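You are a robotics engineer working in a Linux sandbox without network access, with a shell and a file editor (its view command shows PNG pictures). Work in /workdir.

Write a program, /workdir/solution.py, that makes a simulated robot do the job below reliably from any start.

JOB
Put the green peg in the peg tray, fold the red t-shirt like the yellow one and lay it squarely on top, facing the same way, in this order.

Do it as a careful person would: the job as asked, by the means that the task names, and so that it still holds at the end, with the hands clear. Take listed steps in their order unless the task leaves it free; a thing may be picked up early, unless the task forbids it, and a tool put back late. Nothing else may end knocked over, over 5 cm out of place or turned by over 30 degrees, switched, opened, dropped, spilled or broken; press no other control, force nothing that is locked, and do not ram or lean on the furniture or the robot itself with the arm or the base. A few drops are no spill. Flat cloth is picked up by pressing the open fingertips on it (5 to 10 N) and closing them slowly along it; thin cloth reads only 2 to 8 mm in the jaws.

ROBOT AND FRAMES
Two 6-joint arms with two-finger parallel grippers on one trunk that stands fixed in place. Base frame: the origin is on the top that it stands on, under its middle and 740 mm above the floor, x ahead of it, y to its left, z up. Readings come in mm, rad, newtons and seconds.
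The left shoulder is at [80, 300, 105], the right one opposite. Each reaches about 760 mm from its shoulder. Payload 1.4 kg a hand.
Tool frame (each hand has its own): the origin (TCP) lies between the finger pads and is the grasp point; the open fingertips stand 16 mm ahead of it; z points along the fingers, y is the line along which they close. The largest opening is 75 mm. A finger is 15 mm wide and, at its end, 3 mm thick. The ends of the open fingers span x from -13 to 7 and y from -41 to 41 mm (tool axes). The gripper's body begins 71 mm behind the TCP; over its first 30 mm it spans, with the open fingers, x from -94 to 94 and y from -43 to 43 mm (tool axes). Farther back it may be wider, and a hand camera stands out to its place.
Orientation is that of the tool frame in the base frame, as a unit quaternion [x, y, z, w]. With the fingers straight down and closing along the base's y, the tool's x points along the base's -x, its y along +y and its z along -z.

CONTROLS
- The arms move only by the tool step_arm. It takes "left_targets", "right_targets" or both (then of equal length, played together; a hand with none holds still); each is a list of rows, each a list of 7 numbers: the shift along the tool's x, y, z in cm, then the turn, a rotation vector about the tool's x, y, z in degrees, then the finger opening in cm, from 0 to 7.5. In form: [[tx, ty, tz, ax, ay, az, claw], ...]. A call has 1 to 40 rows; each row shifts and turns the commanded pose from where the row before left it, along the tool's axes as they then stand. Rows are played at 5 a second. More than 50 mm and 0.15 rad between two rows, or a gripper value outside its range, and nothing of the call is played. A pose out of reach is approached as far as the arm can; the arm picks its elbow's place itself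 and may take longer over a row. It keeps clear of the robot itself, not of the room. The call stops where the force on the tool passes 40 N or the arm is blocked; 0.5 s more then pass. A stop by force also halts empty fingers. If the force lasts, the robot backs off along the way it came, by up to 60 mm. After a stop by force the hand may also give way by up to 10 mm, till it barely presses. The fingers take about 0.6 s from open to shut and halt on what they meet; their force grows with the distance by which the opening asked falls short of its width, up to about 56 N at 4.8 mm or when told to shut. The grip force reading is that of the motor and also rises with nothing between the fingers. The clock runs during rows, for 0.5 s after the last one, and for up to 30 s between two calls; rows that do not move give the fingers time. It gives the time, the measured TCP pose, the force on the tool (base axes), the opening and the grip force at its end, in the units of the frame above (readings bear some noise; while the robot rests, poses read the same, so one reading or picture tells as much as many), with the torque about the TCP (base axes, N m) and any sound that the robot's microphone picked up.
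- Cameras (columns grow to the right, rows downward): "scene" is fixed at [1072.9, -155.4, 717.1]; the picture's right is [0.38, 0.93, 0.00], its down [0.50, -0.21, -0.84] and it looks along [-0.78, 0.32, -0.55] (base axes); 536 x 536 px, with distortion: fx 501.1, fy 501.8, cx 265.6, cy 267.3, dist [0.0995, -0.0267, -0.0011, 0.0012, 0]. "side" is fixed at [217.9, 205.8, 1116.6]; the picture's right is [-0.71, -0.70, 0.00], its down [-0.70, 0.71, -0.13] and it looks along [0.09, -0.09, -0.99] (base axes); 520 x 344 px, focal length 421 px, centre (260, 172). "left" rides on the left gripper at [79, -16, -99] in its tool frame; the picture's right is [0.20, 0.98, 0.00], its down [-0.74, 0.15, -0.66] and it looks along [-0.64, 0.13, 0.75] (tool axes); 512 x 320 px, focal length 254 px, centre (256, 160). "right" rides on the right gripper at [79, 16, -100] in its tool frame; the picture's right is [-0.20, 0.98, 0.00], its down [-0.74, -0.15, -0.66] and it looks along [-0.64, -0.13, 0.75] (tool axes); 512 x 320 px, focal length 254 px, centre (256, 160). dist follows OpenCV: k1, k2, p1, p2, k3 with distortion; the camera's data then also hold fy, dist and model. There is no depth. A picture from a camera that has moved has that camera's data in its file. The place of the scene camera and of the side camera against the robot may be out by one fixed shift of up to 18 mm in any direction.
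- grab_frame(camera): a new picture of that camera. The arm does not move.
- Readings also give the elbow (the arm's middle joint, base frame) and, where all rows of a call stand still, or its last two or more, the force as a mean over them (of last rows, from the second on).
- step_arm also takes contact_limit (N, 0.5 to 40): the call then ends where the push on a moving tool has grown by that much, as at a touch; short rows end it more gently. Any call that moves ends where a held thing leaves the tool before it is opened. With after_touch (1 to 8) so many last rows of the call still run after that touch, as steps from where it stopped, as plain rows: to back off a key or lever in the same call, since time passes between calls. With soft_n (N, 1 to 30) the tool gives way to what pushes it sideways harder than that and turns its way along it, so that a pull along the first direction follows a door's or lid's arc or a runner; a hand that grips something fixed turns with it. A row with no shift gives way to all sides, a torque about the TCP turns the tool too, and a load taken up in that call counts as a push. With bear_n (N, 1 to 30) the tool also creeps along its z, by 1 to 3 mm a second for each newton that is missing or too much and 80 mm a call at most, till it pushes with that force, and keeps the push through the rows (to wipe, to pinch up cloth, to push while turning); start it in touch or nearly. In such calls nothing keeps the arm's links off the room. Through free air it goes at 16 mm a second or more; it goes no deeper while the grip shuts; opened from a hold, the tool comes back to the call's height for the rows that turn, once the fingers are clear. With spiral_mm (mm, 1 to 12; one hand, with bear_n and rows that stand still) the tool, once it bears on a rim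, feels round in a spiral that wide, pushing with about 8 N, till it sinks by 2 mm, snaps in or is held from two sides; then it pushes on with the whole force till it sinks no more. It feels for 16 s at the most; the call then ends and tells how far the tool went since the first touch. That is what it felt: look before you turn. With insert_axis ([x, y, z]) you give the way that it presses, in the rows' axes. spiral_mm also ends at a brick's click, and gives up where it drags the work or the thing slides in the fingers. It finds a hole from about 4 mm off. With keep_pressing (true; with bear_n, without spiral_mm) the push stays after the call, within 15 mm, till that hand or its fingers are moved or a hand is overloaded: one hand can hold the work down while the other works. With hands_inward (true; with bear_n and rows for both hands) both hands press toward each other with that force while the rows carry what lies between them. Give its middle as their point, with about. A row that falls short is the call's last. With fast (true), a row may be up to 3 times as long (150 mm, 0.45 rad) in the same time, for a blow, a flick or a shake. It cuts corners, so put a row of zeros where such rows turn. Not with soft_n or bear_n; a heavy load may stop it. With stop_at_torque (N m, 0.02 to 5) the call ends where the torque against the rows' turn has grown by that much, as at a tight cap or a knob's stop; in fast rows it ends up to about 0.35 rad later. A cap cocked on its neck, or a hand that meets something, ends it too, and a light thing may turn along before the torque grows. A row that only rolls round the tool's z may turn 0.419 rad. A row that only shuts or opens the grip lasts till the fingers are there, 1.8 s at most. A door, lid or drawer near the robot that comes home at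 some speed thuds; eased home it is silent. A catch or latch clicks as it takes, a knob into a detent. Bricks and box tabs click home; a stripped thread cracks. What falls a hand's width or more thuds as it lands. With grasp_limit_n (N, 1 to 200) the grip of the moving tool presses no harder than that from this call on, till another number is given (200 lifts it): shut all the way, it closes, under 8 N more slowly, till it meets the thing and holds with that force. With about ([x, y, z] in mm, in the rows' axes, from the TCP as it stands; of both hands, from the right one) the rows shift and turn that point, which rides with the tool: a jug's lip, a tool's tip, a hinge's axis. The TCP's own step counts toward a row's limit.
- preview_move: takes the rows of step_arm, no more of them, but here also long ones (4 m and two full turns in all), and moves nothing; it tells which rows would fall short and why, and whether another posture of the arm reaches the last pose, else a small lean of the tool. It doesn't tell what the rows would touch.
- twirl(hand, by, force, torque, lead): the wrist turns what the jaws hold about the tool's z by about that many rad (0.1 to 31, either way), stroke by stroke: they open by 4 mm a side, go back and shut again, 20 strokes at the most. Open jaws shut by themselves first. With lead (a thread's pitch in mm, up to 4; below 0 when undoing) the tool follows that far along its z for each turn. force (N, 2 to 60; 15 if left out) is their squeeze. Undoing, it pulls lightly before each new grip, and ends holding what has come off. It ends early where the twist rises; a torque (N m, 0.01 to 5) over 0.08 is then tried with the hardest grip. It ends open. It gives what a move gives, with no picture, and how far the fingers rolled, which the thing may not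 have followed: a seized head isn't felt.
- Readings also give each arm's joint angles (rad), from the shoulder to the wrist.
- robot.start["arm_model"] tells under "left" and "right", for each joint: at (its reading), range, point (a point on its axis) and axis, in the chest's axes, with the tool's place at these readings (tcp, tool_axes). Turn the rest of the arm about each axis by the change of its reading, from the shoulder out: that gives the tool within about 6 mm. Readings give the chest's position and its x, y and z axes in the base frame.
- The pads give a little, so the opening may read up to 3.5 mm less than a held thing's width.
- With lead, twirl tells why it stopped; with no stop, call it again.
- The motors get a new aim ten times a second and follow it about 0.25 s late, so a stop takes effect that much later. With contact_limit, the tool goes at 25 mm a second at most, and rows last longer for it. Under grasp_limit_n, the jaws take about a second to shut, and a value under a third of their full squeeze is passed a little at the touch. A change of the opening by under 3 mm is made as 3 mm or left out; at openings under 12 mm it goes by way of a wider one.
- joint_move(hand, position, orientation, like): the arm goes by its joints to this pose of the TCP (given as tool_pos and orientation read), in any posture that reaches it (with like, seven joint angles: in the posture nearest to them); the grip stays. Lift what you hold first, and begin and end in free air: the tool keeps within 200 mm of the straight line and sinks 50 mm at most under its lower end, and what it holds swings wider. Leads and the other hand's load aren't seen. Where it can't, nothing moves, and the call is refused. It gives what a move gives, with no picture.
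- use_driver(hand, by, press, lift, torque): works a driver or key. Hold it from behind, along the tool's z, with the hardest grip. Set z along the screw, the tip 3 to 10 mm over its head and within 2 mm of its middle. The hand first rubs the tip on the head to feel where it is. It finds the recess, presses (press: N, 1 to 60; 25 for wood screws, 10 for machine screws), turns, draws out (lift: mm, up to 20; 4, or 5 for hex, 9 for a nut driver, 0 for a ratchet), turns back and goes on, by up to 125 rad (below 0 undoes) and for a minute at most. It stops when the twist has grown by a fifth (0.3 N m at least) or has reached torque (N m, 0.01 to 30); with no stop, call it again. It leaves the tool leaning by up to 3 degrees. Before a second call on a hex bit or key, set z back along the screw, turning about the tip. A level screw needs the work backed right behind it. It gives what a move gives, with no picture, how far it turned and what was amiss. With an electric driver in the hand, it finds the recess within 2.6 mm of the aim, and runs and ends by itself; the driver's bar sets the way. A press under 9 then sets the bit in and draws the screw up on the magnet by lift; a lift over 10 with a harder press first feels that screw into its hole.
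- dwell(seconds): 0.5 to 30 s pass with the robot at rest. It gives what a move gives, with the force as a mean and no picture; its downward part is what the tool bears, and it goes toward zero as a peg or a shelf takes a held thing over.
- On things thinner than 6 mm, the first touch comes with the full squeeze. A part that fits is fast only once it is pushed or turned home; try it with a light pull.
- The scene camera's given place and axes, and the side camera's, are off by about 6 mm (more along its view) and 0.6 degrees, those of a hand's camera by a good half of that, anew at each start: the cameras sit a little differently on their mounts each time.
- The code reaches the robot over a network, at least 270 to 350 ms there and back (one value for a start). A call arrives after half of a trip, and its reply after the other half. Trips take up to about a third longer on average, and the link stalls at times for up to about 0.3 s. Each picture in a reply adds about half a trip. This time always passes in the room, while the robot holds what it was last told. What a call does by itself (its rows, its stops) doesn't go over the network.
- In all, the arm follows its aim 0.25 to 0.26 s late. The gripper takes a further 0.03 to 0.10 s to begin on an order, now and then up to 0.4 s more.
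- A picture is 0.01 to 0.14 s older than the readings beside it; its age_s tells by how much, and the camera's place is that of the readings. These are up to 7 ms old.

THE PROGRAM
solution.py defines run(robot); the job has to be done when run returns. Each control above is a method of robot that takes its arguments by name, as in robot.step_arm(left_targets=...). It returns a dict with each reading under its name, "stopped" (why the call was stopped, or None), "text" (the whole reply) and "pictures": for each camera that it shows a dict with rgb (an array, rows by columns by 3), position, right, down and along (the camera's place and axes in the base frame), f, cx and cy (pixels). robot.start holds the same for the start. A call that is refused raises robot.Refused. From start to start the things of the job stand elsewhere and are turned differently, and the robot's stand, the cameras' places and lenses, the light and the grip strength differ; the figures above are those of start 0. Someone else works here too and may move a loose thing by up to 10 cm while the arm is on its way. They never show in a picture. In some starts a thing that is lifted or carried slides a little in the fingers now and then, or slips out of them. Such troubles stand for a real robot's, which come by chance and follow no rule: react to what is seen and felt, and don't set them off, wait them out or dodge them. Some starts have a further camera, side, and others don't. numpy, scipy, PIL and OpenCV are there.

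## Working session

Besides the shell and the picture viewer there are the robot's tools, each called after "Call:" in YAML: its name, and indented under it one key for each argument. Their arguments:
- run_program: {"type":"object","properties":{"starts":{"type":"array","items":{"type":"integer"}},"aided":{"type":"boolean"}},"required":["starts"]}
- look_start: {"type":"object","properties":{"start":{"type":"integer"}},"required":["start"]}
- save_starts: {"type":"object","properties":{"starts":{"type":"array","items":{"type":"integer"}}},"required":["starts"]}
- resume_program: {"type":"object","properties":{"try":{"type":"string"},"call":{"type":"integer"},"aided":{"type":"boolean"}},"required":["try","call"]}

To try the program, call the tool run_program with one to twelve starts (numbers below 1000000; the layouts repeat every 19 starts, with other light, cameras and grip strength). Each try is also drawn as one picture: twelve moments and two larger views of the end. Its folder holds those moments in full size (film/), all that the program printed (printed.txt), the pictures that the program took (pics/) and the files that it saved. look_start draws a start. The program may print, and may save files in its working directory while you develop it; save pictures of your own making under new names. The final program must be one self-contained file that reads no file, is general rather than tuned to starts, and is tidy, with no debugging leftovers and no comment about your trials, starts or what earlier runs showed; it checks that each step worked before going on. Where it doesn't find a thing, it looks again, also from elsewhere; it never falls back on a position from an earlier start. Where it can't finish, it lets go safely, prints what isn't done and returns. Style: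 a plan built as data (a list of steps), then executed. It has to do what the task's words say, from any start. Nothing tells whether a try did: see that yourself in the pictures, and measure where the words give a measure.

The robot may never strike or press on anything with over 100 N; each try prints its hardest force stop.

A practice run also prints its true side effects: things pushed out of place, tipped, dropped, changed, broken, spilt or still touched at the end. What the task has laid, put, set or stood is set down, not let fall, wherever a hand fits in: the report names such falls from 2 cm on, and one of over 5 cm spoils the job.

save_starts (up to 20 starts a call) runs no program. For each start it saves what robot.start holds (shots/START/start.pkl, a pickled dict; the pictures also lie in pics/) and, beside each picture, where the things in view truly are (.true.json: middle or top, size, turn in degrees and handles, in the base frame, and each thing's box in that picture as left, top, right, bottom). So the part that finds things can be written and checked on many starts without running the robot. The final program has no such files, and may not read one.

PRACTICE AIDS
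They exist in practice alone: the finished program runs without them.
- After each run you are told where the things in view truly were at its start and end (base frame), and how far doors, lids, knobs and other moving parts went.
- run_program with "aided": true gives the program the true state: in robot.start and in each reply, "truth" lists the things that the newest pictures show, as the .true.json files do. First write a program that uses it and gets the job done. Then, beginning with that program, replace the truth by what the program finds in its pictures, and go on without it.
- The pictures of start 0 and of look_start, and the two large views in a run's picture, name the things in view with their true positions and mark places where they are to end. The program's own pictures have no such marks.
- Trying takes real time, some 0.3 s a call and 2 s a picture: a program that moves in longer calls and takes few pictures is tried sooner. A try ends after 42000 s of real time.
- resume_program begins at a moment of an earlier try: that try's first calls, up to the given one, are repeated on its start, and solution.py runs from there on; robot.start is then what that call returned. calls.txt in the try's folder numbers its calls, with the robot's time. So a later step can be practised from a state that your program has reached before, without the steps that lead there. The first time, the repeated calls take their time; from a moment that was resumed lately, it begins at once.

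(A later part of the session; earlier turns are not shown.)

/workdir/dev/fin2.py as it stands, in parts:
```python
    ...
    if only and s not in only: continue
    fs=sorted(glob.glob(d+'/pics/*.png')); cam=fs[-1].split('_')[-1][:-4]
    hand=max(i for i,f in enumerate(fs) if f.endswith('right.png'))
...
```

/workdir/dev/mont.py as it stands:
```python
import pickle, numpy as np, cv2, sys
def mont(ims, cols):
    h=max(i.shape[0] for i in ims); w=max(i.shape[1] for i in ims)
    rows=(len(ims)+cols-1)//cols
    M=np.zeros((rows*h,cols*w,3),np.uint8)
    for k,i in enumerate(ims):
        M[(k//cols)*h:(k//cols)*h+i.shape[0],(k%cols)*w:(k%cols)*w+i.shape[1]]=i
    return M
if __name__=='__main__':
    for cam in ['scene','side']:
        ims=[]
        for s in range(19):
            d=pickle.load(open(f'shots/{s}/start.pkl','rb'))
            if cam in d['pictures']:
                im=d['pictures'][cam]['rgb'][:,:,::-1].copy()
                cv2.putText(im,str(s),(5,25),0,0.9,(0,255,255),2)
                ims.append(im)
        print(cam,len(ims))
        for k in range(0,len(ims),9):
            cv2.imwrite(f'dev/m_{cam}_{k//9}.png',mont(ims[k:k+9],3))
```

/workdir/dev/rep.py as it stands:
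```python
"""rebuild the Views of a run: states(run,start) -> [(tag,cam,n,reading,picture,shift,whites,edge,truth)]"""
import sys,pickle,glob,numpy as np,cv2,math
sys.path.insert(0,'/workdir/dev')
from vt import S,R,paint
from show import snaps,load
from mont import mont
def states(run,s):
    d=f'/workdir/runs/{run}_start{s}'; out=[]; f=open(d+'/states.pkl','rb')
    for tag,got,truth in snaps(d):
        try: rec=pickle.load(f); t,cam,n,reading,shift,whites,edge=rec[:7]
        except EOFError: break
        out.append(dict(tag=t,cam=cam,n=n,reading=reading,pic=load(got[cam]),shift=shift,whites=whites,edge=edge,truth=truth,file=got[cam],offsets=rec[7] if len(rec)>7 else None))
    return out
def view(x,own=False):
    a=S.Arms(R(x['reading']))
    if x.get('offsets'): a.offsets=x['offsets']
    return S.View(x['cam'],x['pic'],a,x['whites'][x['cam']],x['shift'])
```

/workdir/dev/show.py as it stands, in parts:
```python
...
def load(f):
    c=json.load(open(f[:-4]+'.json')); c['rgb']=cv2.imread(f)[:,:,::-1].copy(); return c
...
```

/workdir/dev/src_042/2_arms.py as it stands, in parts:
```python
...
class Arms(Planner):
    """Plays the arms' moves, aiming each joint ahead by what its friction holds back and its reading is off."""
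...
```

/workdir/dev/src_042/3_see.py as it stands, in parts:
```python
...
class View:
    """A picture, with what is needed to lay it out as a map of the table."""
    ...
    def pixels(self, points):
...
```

Call:
run_program:
  starts: [563,564,565,566,567,568,569,570,571,572,573,574]

```text
start 563: the program ran to its end; ended at 255 s after 103 calls; force stops 0; side effects: none; picture: runs/042_start563/film.png
truly, at the start (base frame, mm): green peg middle [165.0, 81.0, 8.0], turned -24.0 degrees; peg tray top [386.0, 547.0, 5.0], turned 71.0 degrees; red t-shirt middle [341.0, 133.0, 26.0], its own corners (two of the hem, then the upper outer ends) [[329.0, 149.0, 1.0], [327.0, 82.0, 1.0], [326.0, 40.0, 5.0], [324.0, 231.0, 1.0]], the middle of its top edge [279.0, 36.0, 1.0], 24% lying open; folded yellow t-shirt middle [608.0, 310.0, 31.0], turned 43.0 degrees; folded blue t-shirt middle [608.0, 308.0, 10.0], turned 41.0 degrees; peg tray middle [386.0, 547.0, 15.0], turned 71.0 degrees; blue peg middle [367.0, 559.0, 13.0], turned 74.0 degrees
truly, at the end (base frame, mm): green peg middle [398.0, 547.0, 13.0], turned 73.0 degrees; peg tray top [386.0, 547.0, 5.0], turned 71.0 degrees; red t-shirt middle [610.0, 314.0, 54.0], its own corners (two of the hem, then the upper outer ends) [[562.0, 367.0, 43.0], [550.0, 380.0, 48.0], [590.0, 326.0, 53.0], [631.0, 345.0, 48.0]], the middle of its top edge [514.0, 380.0, 44.0], 27% lying open; blue peg middle [367.0, 559.0, 13.0], turned 74.0 degrees; peg tray middle [386.0, 547.0, 15.0], turned 71.0 degrees
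Done.

start 564: the program ran to its end; ended at 249 s after 94 calls; force stops 0; side effects: none; picture: runs/042_start564/film.png
truly, at the start (base frame, mm): green peg middle [273.0, -64.0, 8.0], turned 25.0 degrees; peg tray top [355.0, 448.0, 5.0], turned 84.0 degrees; red t-shirt middle [330.0, 196.0, 26.0], its own corners (two of the hem, then the upper outer ends) [[318.0, 211.0, 1.0], [320.0, 144.0, 1.0], [323.0, 102.0, 5.0], [306.0, 292.0, 1.0]], the middle of its top edge [276.0, 95.0, 1.0], 24% lying open; folded yellow t-shirt middle [559.0, 319.0, 31.0], turned 43.0 degrees; peg tray middle [355.0, 448.0, 15.0], turned 84.0 degrees; folded blue t-shirt middle [559.0, 318.0, 10.0], turned 41.0 degrees; blue peg middle [334.0, 455.0, 13.0], turned 87.0 degrees
truly, at the end (base frame, mm): green peg middle [366.0, 447.0, 13.0], turned 83.0 degrees; peg tray top [355.0, 448.0, 5.0], turned 84.0 degrees; red t-shirt middle [564.0, 305.0, 54.0], its own corners (two of the hem, then the upper outer ends) [[518.0, 350.0, 44.0], [507.0, 387.0, 43.0], [521.0, 273.0, 51.0], [562.0, 349.0, 43.0]], the middle of its top edge [492.0, 405.0, 53.0], 27% lying open; blue peg middle [334.0, 455.0, 13.0], turned 87.0 degrees; peg tray middle [355.0, 448.0, 15.0], turned 84.0 degrees
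Done.

start 565: the program ran to its end; ended at 252 s after 97 calls; force stops 0; side effects: none; picture: runs/042_start565/film.png
truly, at the start (base frame, mm): green peg middle [156.0, -32.0, 8.0], turned -65.0 degrees; peg tray top [375.0, 478.0, 5.0], turned 38.0 degrees; red t-shirt middle [390.0, 152.0, 26.0], its own corners (two of the hem, then the upper outer ends) [[387.0, 170.0, 1.0], [355.0, 111.0, 1.0], [336.0, 74.0, 5.0], [419.0, 246.0, 1.0]], the middle of its top edge [293.0, 91.0, 1.0], 24% lying open; peg tray middle [375.0, 478.0, 15.0], turned 38.0 degrees; blue peg middle [365.0, 498.0, 13.0], turned 41.0 degrees; folded yellow t-shirt middle [643.0, 351.0, 31.0], turned 48.0 degrees; folded blue t-shirt middle [640.0, 348.0, 10.0], turned 45.0 degrees
truly, at the end (base frame, mm): green peg middle [381.0, 464.0, 13.0], turned 38.0 degrees; peg tray top [375.0, 478.0, 5.0], turned 38.0 degrees; red t-shirt middle [640.0, 346.0, 54.0], its own corners (two of the hem, then the upper outer ends) [[574.0, 388.0, 44.0], [603.0, 401.0, 48.0], [609.0, 322.0, 52.0], [621.0, 399.0, 46.0]], the middle of its top edge [543.0, 421.0, 37.0], 28% lying open; blue peg middle [365.0, 498.0, 13.0], turned 41.0 degrees; peg tray middle [375.0, 478.0, 15.0], turned 38.0 degrees
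Done.

start 566: the program ran to its end; ended at 264 s after 96 calls; force stops 0; side effects: none; picture: runs/042_start566/film.png
truly, at the start (base frame, mm): green peg middle [247.0, -120.0, 8.0], turned -99.0 degrees; peg tray top [412.0, 441.0, 5.0], turned 23.0 degrees; red t-shirt middle [297.0, 48.0, 26.0], its own corners (two of the hem, then the upper outer ends) [[283.0, 61.0, 1.0], [293.0, -5.0, 1.0], [300.0, -47.0, 5.0], [264.0, 141.0, 1.0]], the middle of its top edge [255.0, -58.0, 1.0], 24% lying open; peg tray middle [412.0, 441.0, 15.0], turned 23.0 degrees; folded yellow t-shirt middle [557.0, 251.0, 31.0], turned 50.0 degrees; blue peg middle [408.0, 463.0, 13.0], turned 26.0 degrees; folded blue t-shirt middle [552.0, 247.0, 10.0], turned 48.0 degrees
truly, at the end (base frame, mm): green peg middle [412.0, 431.0, 13.0], turned 25.0 degrees; peg tray top [412.0, 441.0, 5.0], turned 23.0 degrees; red t-shirt middle [554.0, 239.0, 53.0], its own corners (two of the hem, then the upper outer ends) [[494.0, 299.0, 43.0], [497.0, 321.0, 44.0], [503.0, 244.0, 52.0], [577.0, 279.0, 44.0]], the middle of its top edge [464.0, 309.0, 44.0], 28% lying open; blue peg middle [408.0, 463.0, 13.0], turned 26.0 degrees; peg tray middle [412.0, 441.0, 15.0], turned 23.0 degrees
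Done.

start 567: the program ran to its end; ended at 252 s after 92 calls; force stops 0; side effects: none; picture: runs/042_start567/film.png
truly, at the start (base frame, mm): green peg middle [233.0, -151.0, 8.0], turned -134.0 degrees; peg tray top [401.0, 396.0, 5.0], turned 48.0 degrees; red t-shirt middle [354.0, 79.0, 26.0], its own corners (two of the hem, then the upper outer ends) [[345.0, 96.0, 1.0], [333.0, 30.0, 1.0], [326.0, -12.0, 5.0], [353.0, 178.0, 1.0]], the middle of its top edge [279.0, -8.0, 1.0], 24% lying open; peg tray middle [401.0, 396.0, 15.0], turned 48.0 degrees; blue peg middle [388.0, 415.0, 13.0], turned 51.0 degrees; folded yellow t-shirt middle [578.0, 270.0, 31.0], turned 44.0 degrees; folded blue t-shirt middle [578.0, 267.0, 10.0], turned 42.0 degrees
truly, at the end (base frame, mm): green peg middle [407.0, 387.0, 13.0], turned 47.0 degrees; peg tray top [401.0, 396.0, 5.0], turned 48.0 degrees; red t-shirt middle [568.0, 254.0, 56.0], its own corners (two of the hem, then the upper outer ends) [[525.0, 327.0, 43.0], [532.0, 332.0, 43.0], [536.0, 216.0, 58.0], [559.0, 290.0, 42.0]], the middle of its top edge [500.0, 339.0, 46.0], 26% lying open; blue peg middle [388.0, 415.0, 13.0], turned 51.0 degrees; peg tray middle [401.0, 396.0, 15.0], turned 48.0 degrees
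Done.

start 568: the program ran to its end; ended at 274 s after 100 calls; force stops 0; side effects: none; picture: runs/042_start568/film.png
truly, at the start (base frame, mm): green peg middle [59.0, -107.0, 8.0], turned -159.0 degrees; peg tray top [349.0, 372.0, 5.0], turned 13.0 degrees; red t-shirt middle [205.0, -17.0, 26.0], its own corners (two of the hem, then the upper outer ends) [[191.0, -5.0, 1.0], [202.0, -70.0, 1.0], [210.0, -112.0, 5.0], [169.0, 75.0, 1.0]], the middle of its top edge [164.0, -125.0, 1.0], 24% lying open; peg tray middle [349.0, 372.0, 15.0], turned 13.0 degrees; blue peg middle [349.0, 394.0, 13.0], turned 16.0 degrees; folded yellow t-shirt middle [477.0, 170.0, 31.0], turned 39.0 degrees; folded blue t-shirt middle [479.0, 170.0, 10.0], turned 36.0 degrees
truly, at the end (base frame, mm): green peg middle [342.0, 363.0, 13.0], turned -169.0 degrees; peg tray top [349.0, 372.0, 5.0], turned 13.0 degrees; red t-shirt middle [479.0, 160.0, 54.0], its own corners (two of the hem, then the upper outer ends) [[420.0, 237.0, 43.0], [448.0, 243.0, 43.0], [440.0, 142.0, 56.0], [488.0, 212.0, 48.0]], the middle of its top edge [425.0, 262.0, 56.0], 26% lying open; blue peg middle [349.0, 394.0, 13.0], turned 16.0 degrees; peg tray middle [349.0, 372.0, 15.0], turned 13.0 degrees; seedling pot middle [346.0, 841.0, 43.0], turned -45.0 degrees
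Done.

start 569: the program ran to its end; ended at 257 s after 96 calls; force stops 0; side effects: none; picture: runs/042_start569/film.png
truly, at the start (base frame, mm): green peg middle [191.0, 6.0, 8.0], turned -164.0 degrees; peg tray top [427.0, 518.0, 5.0], turned 10.0 degrees; red t-shirt middle [399.0, 123.0, 26.0], its own corners (two of the hem, then the upper outer ends) [[398.0, 142.0, 1.0], [359.0, 88.0, 1.0], [335.0, 54.0, 5.0], [439.0, 211.0, 1.0]], the middle of its top edge [294.0, 77.0, 1.0], 24% lying open; folded yellow t-shirt middle [565.0, 259.0, 31.0], turned 47.0 degrees; folded blue t-shirt middle [564.0, 255.0, 10.0], turned 45.0 degrees; peg tray middle [427.0, 518.0, 15.0], turned 10.0 degrees; blue peg middle [428.0, 541.0, 13.0], turned 13.0 degrees
truly, at the end (base frame, mm): green peg middle [421.0, 507.0, 13.0], turned -169.0 degrees; peg tray top [427.0, 518.0, 5.0], turned 10.0 degrees; red t-shirt middle [567.0, 255.0, 54.0], its own corners (two of the hem, then the upper outer ends) [[509.0, 298.0, 43.0], [524.0, 339.0, 43.0], [538.0, 252.0, 53.0], [573.0, 314.0, 42.0]], the middle of its top edge [476.0, 337.0, 48.0], 28% lying open; blue peg middle [428.0, 541.0, 13.0], turned 13.0 degrees; peg tray middle [427.0, 518.0, 15.0], turned 10.0 degrees
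Done.

start 570: the program ran to its end; ended at 254 s after 94 calls; force stops 0; side effects: none; picture: runs/042_start570/film.png
truly, at the start (base frame, mm): green peg middle [252.0, -82.0, 8.0], turned 65.0 degrees; peg tray top [421.0, 533.0, 5.0], turned 42.0 degrees; red t-shirt middle [318.0, 105.0, 26.0], its own corners (two of the hem, then the upper outer ends) [[306.0, 119.0, 1.0], [310.0, 52.0, 1.0], [313.0, 10.0, 5.0], [293.0, 200.0, 1.0]], the middle of its top edge [266.0, 2.0, 1.0], 24% lying open; folded yellow t-shirt middle [606.0, 292.0, 31.0], turned 46.0 degrees; folded blue t-shirt middle [605.0, 289.0, 10.0], turned 43.0 degrees; peg tray middle [421.0, 533.0, 15.0], turned 42.0 degrees; blue peg middle [410.0, 552.0, 13.0], turned 45.0 degrees
truly, at the end (base frame, mm): green peg middle [428.0, 524.0, 13.0], turned -138.0 degrees; peg tray top [421.0, 533.0, 5.0], turned 42.0 degrees; red t-shirt middle [615.0, 274.0, 53.0], its own corners (two of the hem, then the upper outer ends) [[540.0, 312.0, 43.0], [574.0, 331.0, 47.0], [555.0, 283.0, 51.0], [635.0, 303.0, 42.0]], the middle of its top edge [524.0, 353.0, 43.0], 30% lying open; blue peg middle [410.0, 552.0, 13.0], turned 45.0 degrees; peg tray middle [421.0, 533.0, 15.0], turned 42.0 degrees
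Done.

start 571: the program ran to its end; ended at 245 s after 93 calls; force stops 0; side effects: none; picture: runs/042_start571/film.png
truly, at the start (base frame, mm): green peg middle [206.0, -194.0, 8.0], turned 13.0 degrees; peg tray top [354.0, 400.0, 5.0], turned 45.0 degrees; red t-shirt middle [334.0, 126.0, 26.0], its own corners (two of the hem, then the upper outer ends) [[331.0, 145.0, 1.0], [298.0, 87.0, 1.0], [278.0, 50.0, 5.0], [365.0, 220.0, 1.0]], the middle of its top edge [235.0, 68.0, 1.0], 24% lying open; peg tray middle [354.0, 400.0, 15.0], turned 45.0 degrees; blue peg middle [342.0, 420.0, 13.0], turned 48.0 degrees; folded yellow t-shirt middle [573.0, 264.0, 31.0], turned 41.0 degrees; folded blue t-shirt middle [575.0, 263.0, 10.0], turned 38.0 degrees
truly, at the end (base frame, mm): green peg middle [360.0, 391.0, 13.0], turned 46.0 degrees; peg tray top [354.0, 400.0, 5.0], turned 45.0 degrees; red t-shirt middle [572.0, 269.0, 53.0], its own corners (two of the hem, then the upper outer ends) [[505.0, 335.0, 43.0], [527.0, 355.0, 43.0], [543.0, 258.0, 52.0], [591.0, 326.0, 43.0]], the middle of its top edge [485.0, 343.0, 49.0], 27% lying open; blue peg middle [342.0, 420.0, 13.0], turned 48.0 degrees; peg tray middle [354.0, 400.0, 15.0], turned 45.0 degrees
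Done.

start 572: the program ran to its end; ended at 264 s after 95 calls; force stops 0; side effects: none; picture: runs/042_start572/film.png
truly, at the start (base frame, mm): green peg middle [263.0, -172.0, 8.0], turned -179.0 degrees; peg tray top [401.0, 439.0, 5.0], turned 61.0 degrees; red t-shirt middle [369.0, 138.0, 26.0], its own corners (two of the hem, then the upper outer ends) [[369.0, 157.0, 1.0], [328.0, 104.0, 1.0], [302.0, 70.0, 5.0], [414.0, 226.0, 1.0]], the middle of its top edge [262.0, 95.0, 1.0], 24% lying open; peg tray middle [401.0, 439.0, 15.0], turned 61.0 degrees; blue peg middle [384.0, 454.0, 13.0], turned 64.0 degrees; folded yellow t-shirt middle [663.0, 351.0, 31.0], turned 50.0 degrees; folded blue t-shirt middle [658.0, 347.0, 10.0], turned 47.0 degrees
truly, at the end (base frame, mm): green peg middle [404.0, 438.0, 13.0], turned 60.0 degrees; peg tray top [401.0, 439.0, 5.0], turned 61.0 degrees; red t-shirt middle [669.0, 350.0, 53.0], its own corners (two of the hem, then the upper outer ends) [[592.0, 399.0, 45.0], [604.0, 424.0, 43.0], [618.0, 323.0, 51.0], [683.0, 383.0, 42.0]], the middle of its top edge [581.0, 422.0, 62.0], 27% lying open; blue peg middle [382.0, 455.0, 13.0], turned 63.0 degrees; peg tray middle [401.0, 439.0, 15.0], turned 61.0 degrees
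Done.

start 573: the program ran to its end; ended at 252 s after 96 calls; force stops 0; side effects: none; picture: runs/042_start573/film.png
truly, at the start (base frame, mm): green peg middle [315.0, -24.0, 8.0], turned 12.0 degrees; peg tray top [390.0, 568.0, 5.0], turned 9.0 degrees; red t-shirt middle [294.0, 173.0, 26.0], its own corners (two of the hem, then the upper outer ends) [[281.0, 187.0, 1.0], [284.0, 121.0, 1.0], [287.0, 78.0, 5.0], [270.0, 269.0, 1.0]], the middle of its top edge [241.0, 71.0, 1.0], 24% lying open; peg tray middle [390.0, 568.0, 15.0], turned 9.0 degrees; folded yellow t-shirt middle [660.0, 421.0, 31.0], turned 41.0 degrees; folded blue t-shirt middle [661.0, 420.0, 10.0], turned 39.0 degrees; blue peg middle [391.0, 590.0, 13.0], turned 12.0 degrees
truly, at the end (base frame, mm): green peg middle [386.0, 556.0, 13.0], turned 12.0 degrees; peg tray top [390.0, 568.0, 5.0], turned 9.0 degrees; red t-shirt middle [656.0, 423.0, 53.0], its own corners (two of the hem, then the upper outer ends) [[597.0, 473.0, 43.0], [594.0, 514.0, 43.0], [626.0, 408.0, 52.0], [659.0, 480.0, 42.0]], the middle of its top edge [553.0, 475.0, 43.0], 28% lying open; blue peg middle [391.0, 590.0, 13.0], turned 12.0 degrees; peg tray middle [390.0, 568.0, 15.0], turned 9.0 degrees
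Done.

start 574: the program ran to its end; ended at 311 s after 129 calls; force stops 0; side effects: none; picture: runs/042_start574/film.png
truly, at the start (base frame, mm): green peg middle [235.0, -58.0, 8.0], turned 9.0 degrees; peg tray top [349.0, 503.0, 5.0], turned 50.0 degrees; red t-shirt middle [322.0, 81.0, 26.0], its own corners (two of the hem, then the upper outer ends) [[316.0, 99.0, 1.0], [296.0, 35.0, 1.0], [283.0, -5.0, 5.0], [333.0, 179.0, 1.0]], the middle of its top edge [237.0, 4.0, 1.0], 24% lying open; peg tray middle [349.0, 503.0, 15.0], turned 50.0 degrees; folded yellow t-shirt middle [615.0, 364.0, 31.0], turned 46.0 degrees; folded blue t-shirt middle [614.0, 361.0, 10.0], turned 43.0 degrees; blue peg middle [336.0, 521.0, 13.0], turned 53.0 degrees
truly, at the end (base frame, mm): green peg middle [351.0, 495.0, 13.0], turned 49.0 degrees; peg tray top [349.0, 503.0, 5.0], turned 50.0 degrees; red t-shirt middle [622.0, 356.0, 52.0], its own corners (two of the hem, then the upper outer ends) [[526.0, 401.0, 43.0], [548.0, 439.0, 46.0], [568.0, 341.0, 51.0], [632.0, 393.0, 43.0]], the middle of its top edge [540.0, 427.0, 49.0], 28% lying open; blue peg middle [335.0, 522.0, 13.0], turned 52.0 degrees; peg tray middle [349.0, 503.0, 15.0], turned 50.0 degrees
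Done.
```

```bash
cd /workdir; python3 dev/fin2.py 042; ls runs/042_start574/pics | grep png | tr '\n' ' '; echo;  ls runs/042_start563/pics | grep png | tr '\n' ' '; cat runs/042_start574/printed.txt
```

```text
 563 side  pics 34 edges L R B T (+ = outside the yellow 176x216):   -6  +11   +6   +2  extremes   +2  +14  +12   +4  size 192 232 collar  +2   +0 0.49 yaw 90
 564 side  pics 29 edges L R B T (+ = outside the yellow 176x216):   +8   +1  +10   +1  extremes  +14   +6  +18  +10  size 195 244 collar +24   +0 0.46 yaw 88
 565 side  pics 30 edges L R B T (+ = outside the yellow 176x216):   -4   +8   +2  +12  extremes   -2  +12  +11  +18  size 186 245 collar  +4   -0 0.52 yaw 86
 566 side  pics 30 edges L R B T (+ = outside the yellow 176x216):  +12   -3   +0   +5  extremes  +16   +0   +6  +14  size 192 236 collar -16   -0 0.56 yaw 90
 567 side  pics 29 edges L R B T (+ = outside the yellow 176x216):   +8   -5   -8   +2  extremes  +12   -4   +6   +6  size 184 228 collar  +0   +0 0.47 yaw 90
 568 side  pics 30 edges L R B T (+ = outside the yellow 176x216):   -3   +9  -10   +6  extremes   +0  +13   +0  +14  size 189 230 collar +16   +0 0.59 yaw 88
 569 side  pics 29 edges L R B T (+ = outside the yellow 176x216):   +0   +8   +5   +9  extremes   +3  +11   +7  +13  size 190 236 collar  -4   -0 0.31 yaw 94
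 570 side  pics 29 edges L R B T (+ = outside the yellow 176x216):   +6   +6  +20   +0  extremes  +12  +12  +32   +5  size 200 253 collar  +0   +0 0.73 yaw 93
 571 side  pics 29 edges L R B T (+ = outside the yellow 176x216):   +1  +12  -10  +10  extremes   +2  +14   -2  +18  size 192 232 collar  +0   +0 0.52 yaw 90
 572 side  pics 29 edges L R B T (+ = outside the yellow 176x216):   -1   +8   +5   -0  extremes   +4  +10   +8   +4  size 190 229 collar  +8   -0 0.29 yaw 94
 573 side  pics 29 edges L R B T (+ = outside the yellow 176x216):   -5  +13   +6   +0  extremes   -1  +15  +11   +7  size 191 234 collar  +4   -0 0.54 yaw 86
 574 scene pics 49 edges L R B T (+ = outside the yellow 176x216):  +11  -48  -43   -1  extremes  +15   +3  +13  +10  size 194 239 collar  +8   +0 0.47 yaw 93
000_left.png 000_right.png 000_scene.png 000_side.png 003_left.png 004_right.png 007_side.png 008_scene.png 009_side.png 011_left.png 014_left.png 016_left.png 019_side.png 020_scene.png 023_left.png 026_left.png 030_left.png 037_side.png 040_left.png 042_left.png 045_left.png 048_side.png 049_scene.png 052_right.png 053_left.png 064_side.png 067_right.png 068_left.png 079_side.png 081_left.png 082_right.png 093_side.png 095_left.png 097_left.png 100_left.png 102_side.png 103_scene.png 112_side.png 116_left.png 117_right.png 121_right.png 122_left.png 135_side.png 151_side.png 153_left.png 155_left.png 157_left.png 160_side.png 161_scene.png 
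000_left.png 000_right.png 000_scene.png 000_side.png 003_left.png 004_right.png 007_side.png 008_scene.png 009_side.png 011_left.png 014_left.png 016_left.png 019_side.png 020_scene.png 023_left.png 026_left.png 030_left.png 037_side.png 040_right.png 041_left.png 053_side.png 056_right.png 057_left.png 069_side.png 072_left.png 073_right.png 083_side.png 092_side.png 096_left.png 097_right.png 101_right.png 102_left.png 116_side.png 131_side.png Done.
```

View /workdir/dev/o0.png

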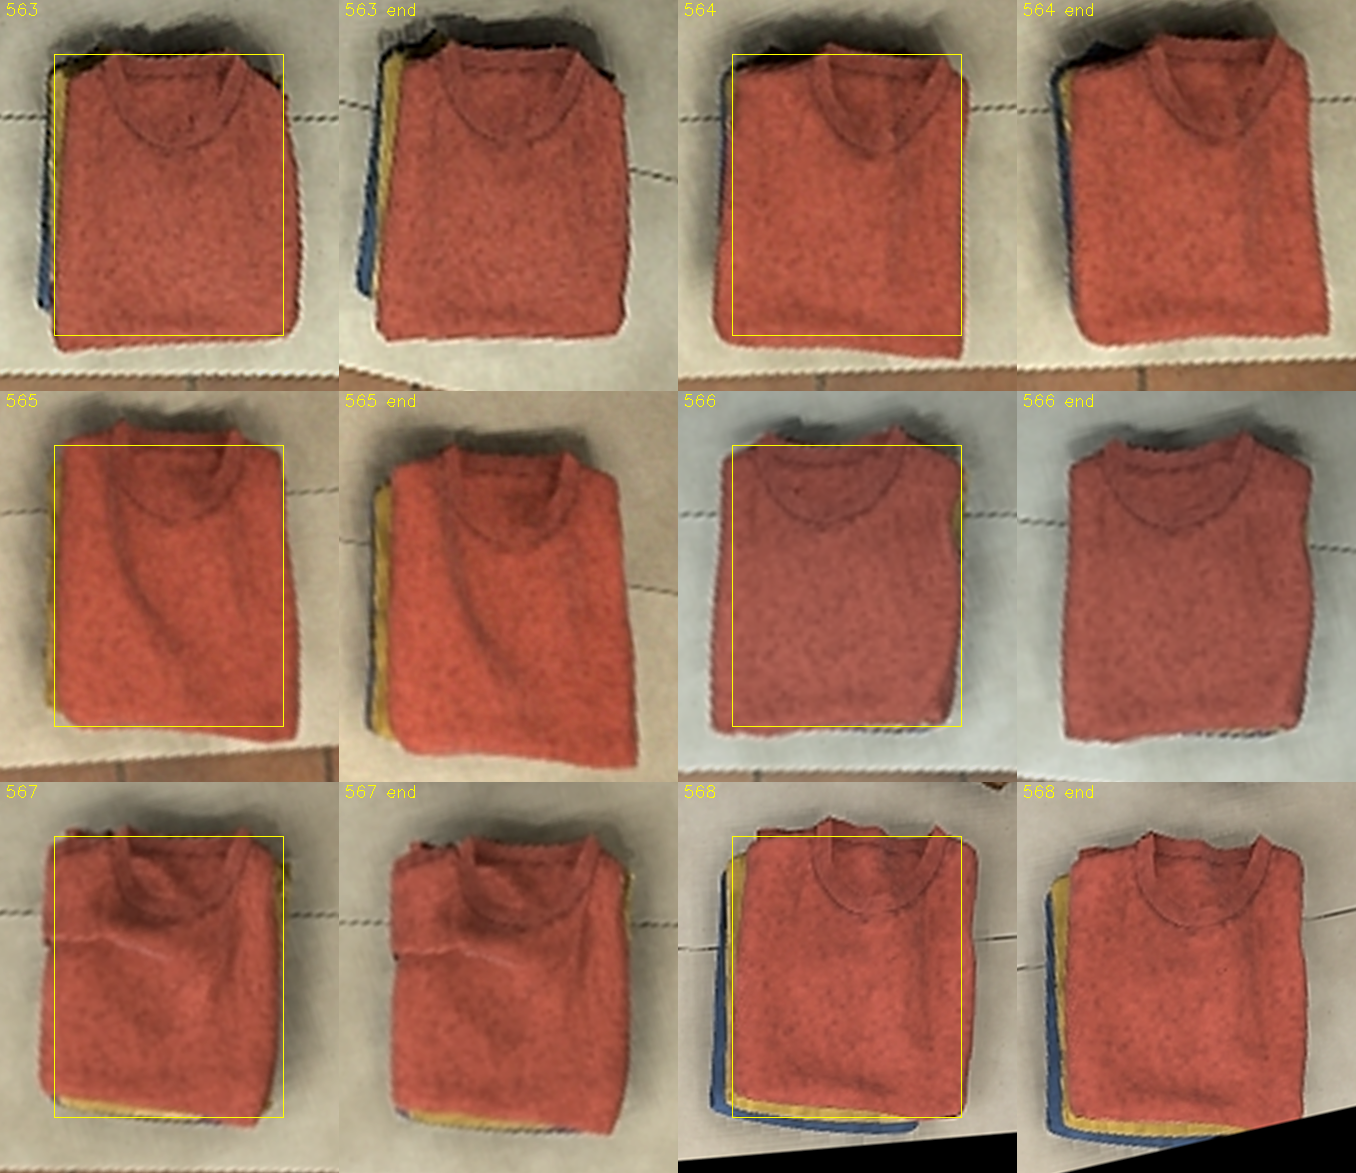

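View /workdir/dev/o1.png

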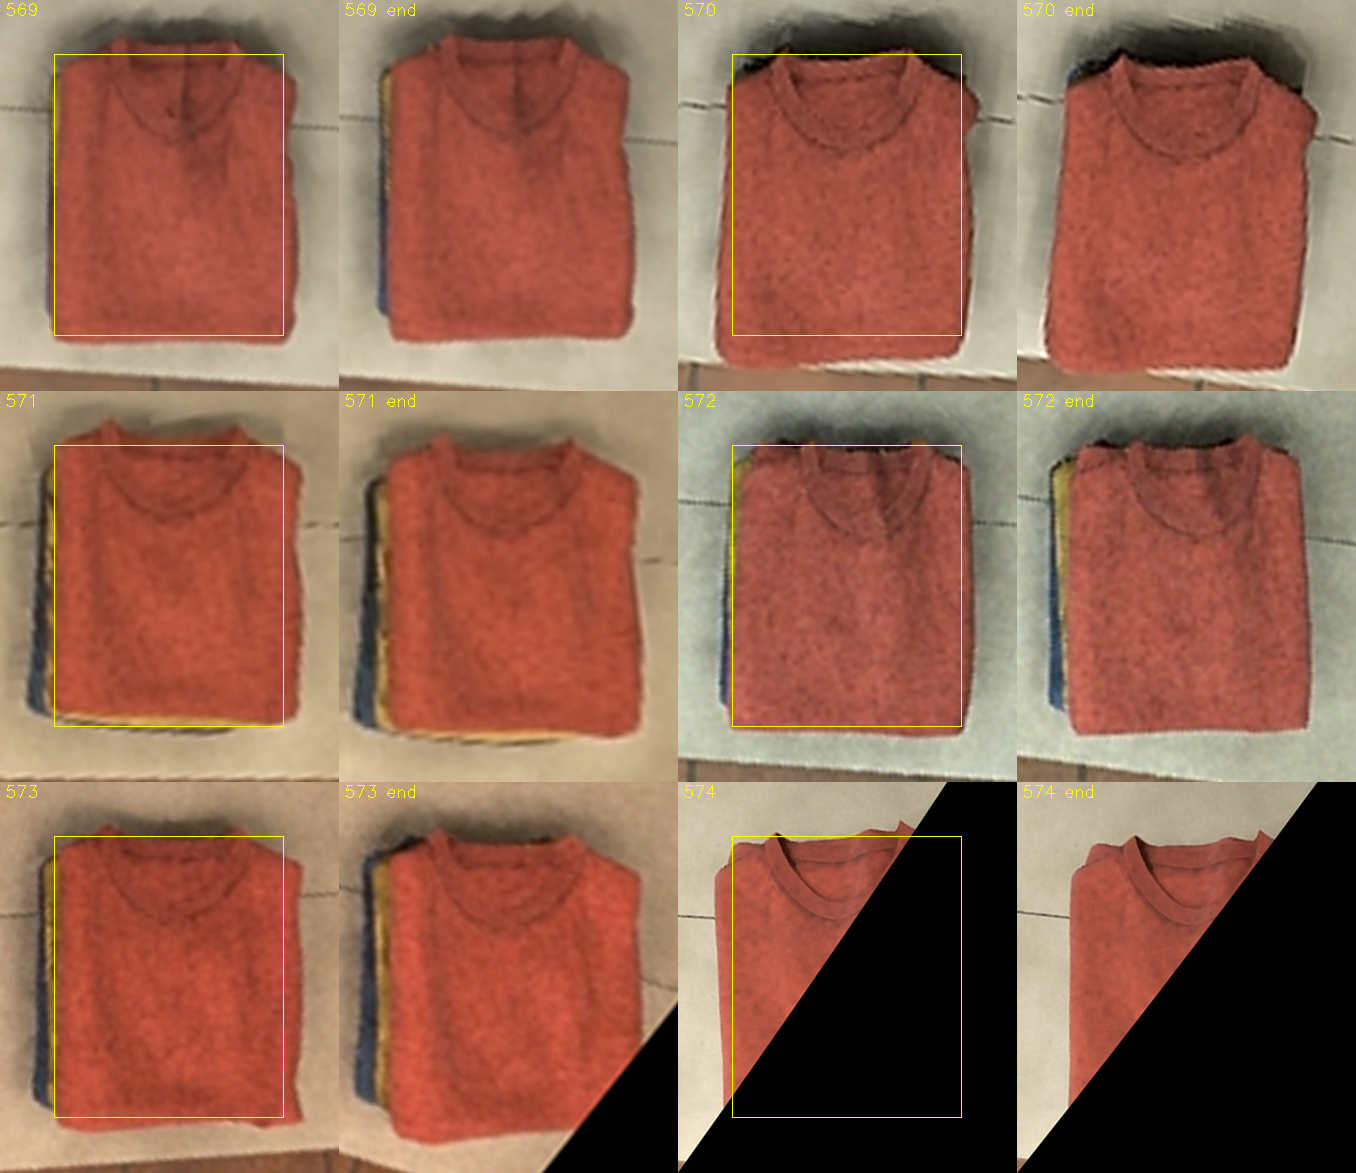

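```bash
cd /workdir && sed -i "s/cam=fs\[-1\].split('_')\[-1\]\[:-4\]/cam=os.environ.get('CAM') or fs[-1].split('_')[-1][:-4]/" dev/fin2.py && CAM=side python3 dev/fin2.py 042 574; ls runs/042_start567/film; python3 - <<'E'
import cv2,glob,sys,numpy as np; sys.path.insert(0,'dev')
from mont import mont
ims=[]
for s in (567,570,564):
    fs=[f for f in sorted(glob.glob(f'runs/042_start{s}/pics/*side.png'))][-6:-1]
    for f in fs:
        im=cv2.imread(f); hsv=cv2.cvtColor(im,cv2.COLOR_BGR2HSV)
        import rep
        S=rep.S; import pickle
        base=pickle.load(open('shots/0/start.pkl','rb')); arms=S.Arms(rep.R(base)); arms.posture=lambda hands=S.HANDS: S.PARKED
        v=S.View('side',rep.load(f),arms)
        X,Y=np.meshgrid(np.arange(-30,560,1.6),np.arange(60,-420,-1.6))
        im=cv2.remap(im,v.pixels(np.dstack([X,Y,0*X+10])),None,cv2.INTER_CUBIC); im=np.uint8(np.clip(im*(170/np.percentile(im,80)),0,255))
        cv2.putText(im,f'{s} '+f.split('/')[-1],(5,15),0,.5,(0,255,255),1); ims.append(im)
cv2.imwrite('dev/a.png',mont(ims,5))
E
```

```text
 574 side  pics 49 edges L R B T (+ = outside the yellow 176x216):  +14   +0   +0   +4  extremes  +22   +4   +4  +10  size 202 230 collar  +6   +0 0.75 yaw 90
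00_0s.png
01_15s.png
02_33s.png
03_58s.png
04_81s.png
05_101s.png
06_113s.png
07_134s.png
08_161s.png
09_194s.png
10_216s.png
11_252s.png
```

View /workdir/dev/a.png

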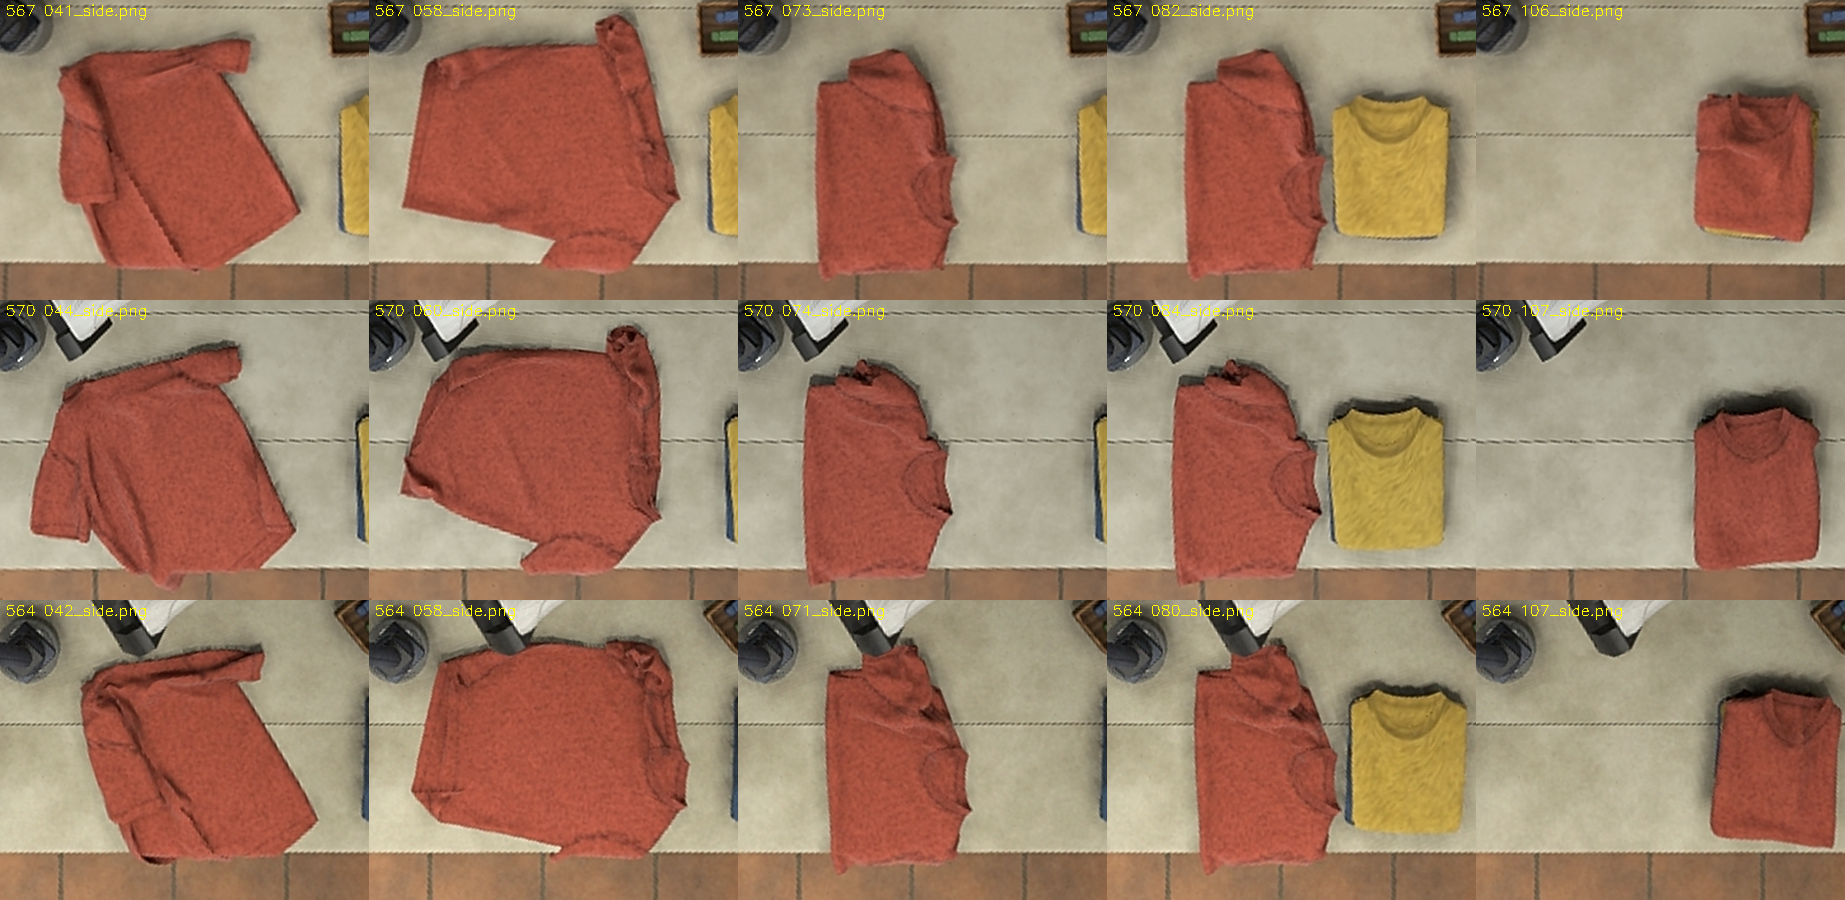

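```bash
cd /workdir && python3 - <<'E'
import cv2,glob,sys,numpy as np; sys.path.insert(0,'dev')
from mont import mont
ims=[]
for s in (564,567,570):
    fs=[f for f in sorted(glob.glob(f'runs/042_start{s}/pics/*.png')) if 'left' in f or 'right' in f][-2:]
    for f in sorted(fs,key=lambda f:f.split('_')[-1]):
        im=cv2.imread(f); im=np.uint8(np.clip(im*(170/np.percentile(im,85)),0,255)); cv2.putText(im,f'{s} '+f.split('/')[-1],(5,15),0,.5,(0,255,255),1); ims.append(im)
    f=sorted(glob.glob(f'runs/042_start{s}/film/*.png'))[-2]; im=cv2.resize(cv2.imread(f),(512,320)); cv2.putText(im,f.split('/')[-1],(5,15),0,.5,(0,255,255),1); ims.append(im)
cv2.imwrite('dev/a.png',mont(ims,3))
E
tail -32 runs/042_start564/calls.txt | tr '\n' ';'; echo; tail -30 runs/042_start567/calls.txt | tr '\n' ';'
```

```text
63 167.9 s grab_frame;64 168.5 s grab_frame;65 174.4 s step_arm;66 181.5 s step_arm;67 181.8 s grab_frame;68 182.4 s grab_frame;69 184.8 s step_arm;70 188.6 s step_arm;71 191.1 s step_arm;72 192.4 s step_arm;73 193.7 s step_arm;74 196.7 s step_arm;75 199.9 s step_arm;76 202.5 s step_arm;77 204.9 s step_arm;78 208.1 s step_arm;79 211.5 s step_arm;80 213.6 s step_arm;81 218.7 s step_arm;82 219.0 s grab_frame;83 226.3 s step_arm;84 228.8 s step_arm;85 230.1 s step_arm;86 231.9 s step_arm;87 233.4 s step_arm;88 235.1 s step_arm;89 236.5 s step_arm;90 238.0 s step_arm;91 239.7 s step_arm;92 242.0 s step_arm;93 248.0 s step_arm;94 248.4 s grab_frame;
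63 176.6 s step_arm;64 177.0 s grab_frame;65 177.6 s grab_frame;66 183.8 s step_arm;67 190.4 s step_arm;68 190.9 s grab_frame;69 191.5 s grab_frame;70 194.0 s step_arm;71 195.5 s step_arm;72 198.8 s step_arm;73 201.7 s step_arm;74 204.3 s step_arm;75 206.8 s step_arm;76 210.0 s step_arm;77 213.6 s step_arm;78 215.9 s step_arm;79 221.3 s step_arm;80 221.7 s grab_frame;81 229.3 s step_arm;82 231.8 s step_arm;83 233.2 s step_arm;84 234.9 s step_arm;85 236.4 s step_arm;86 238.0 s step_arm;87 239.7 s step_arm;88 241.2 s step_arm;89 242.8 s step_arm;90 244.9 s step_arm;91 251.2 s step_arm;92 251.6 s grab_frame;
```

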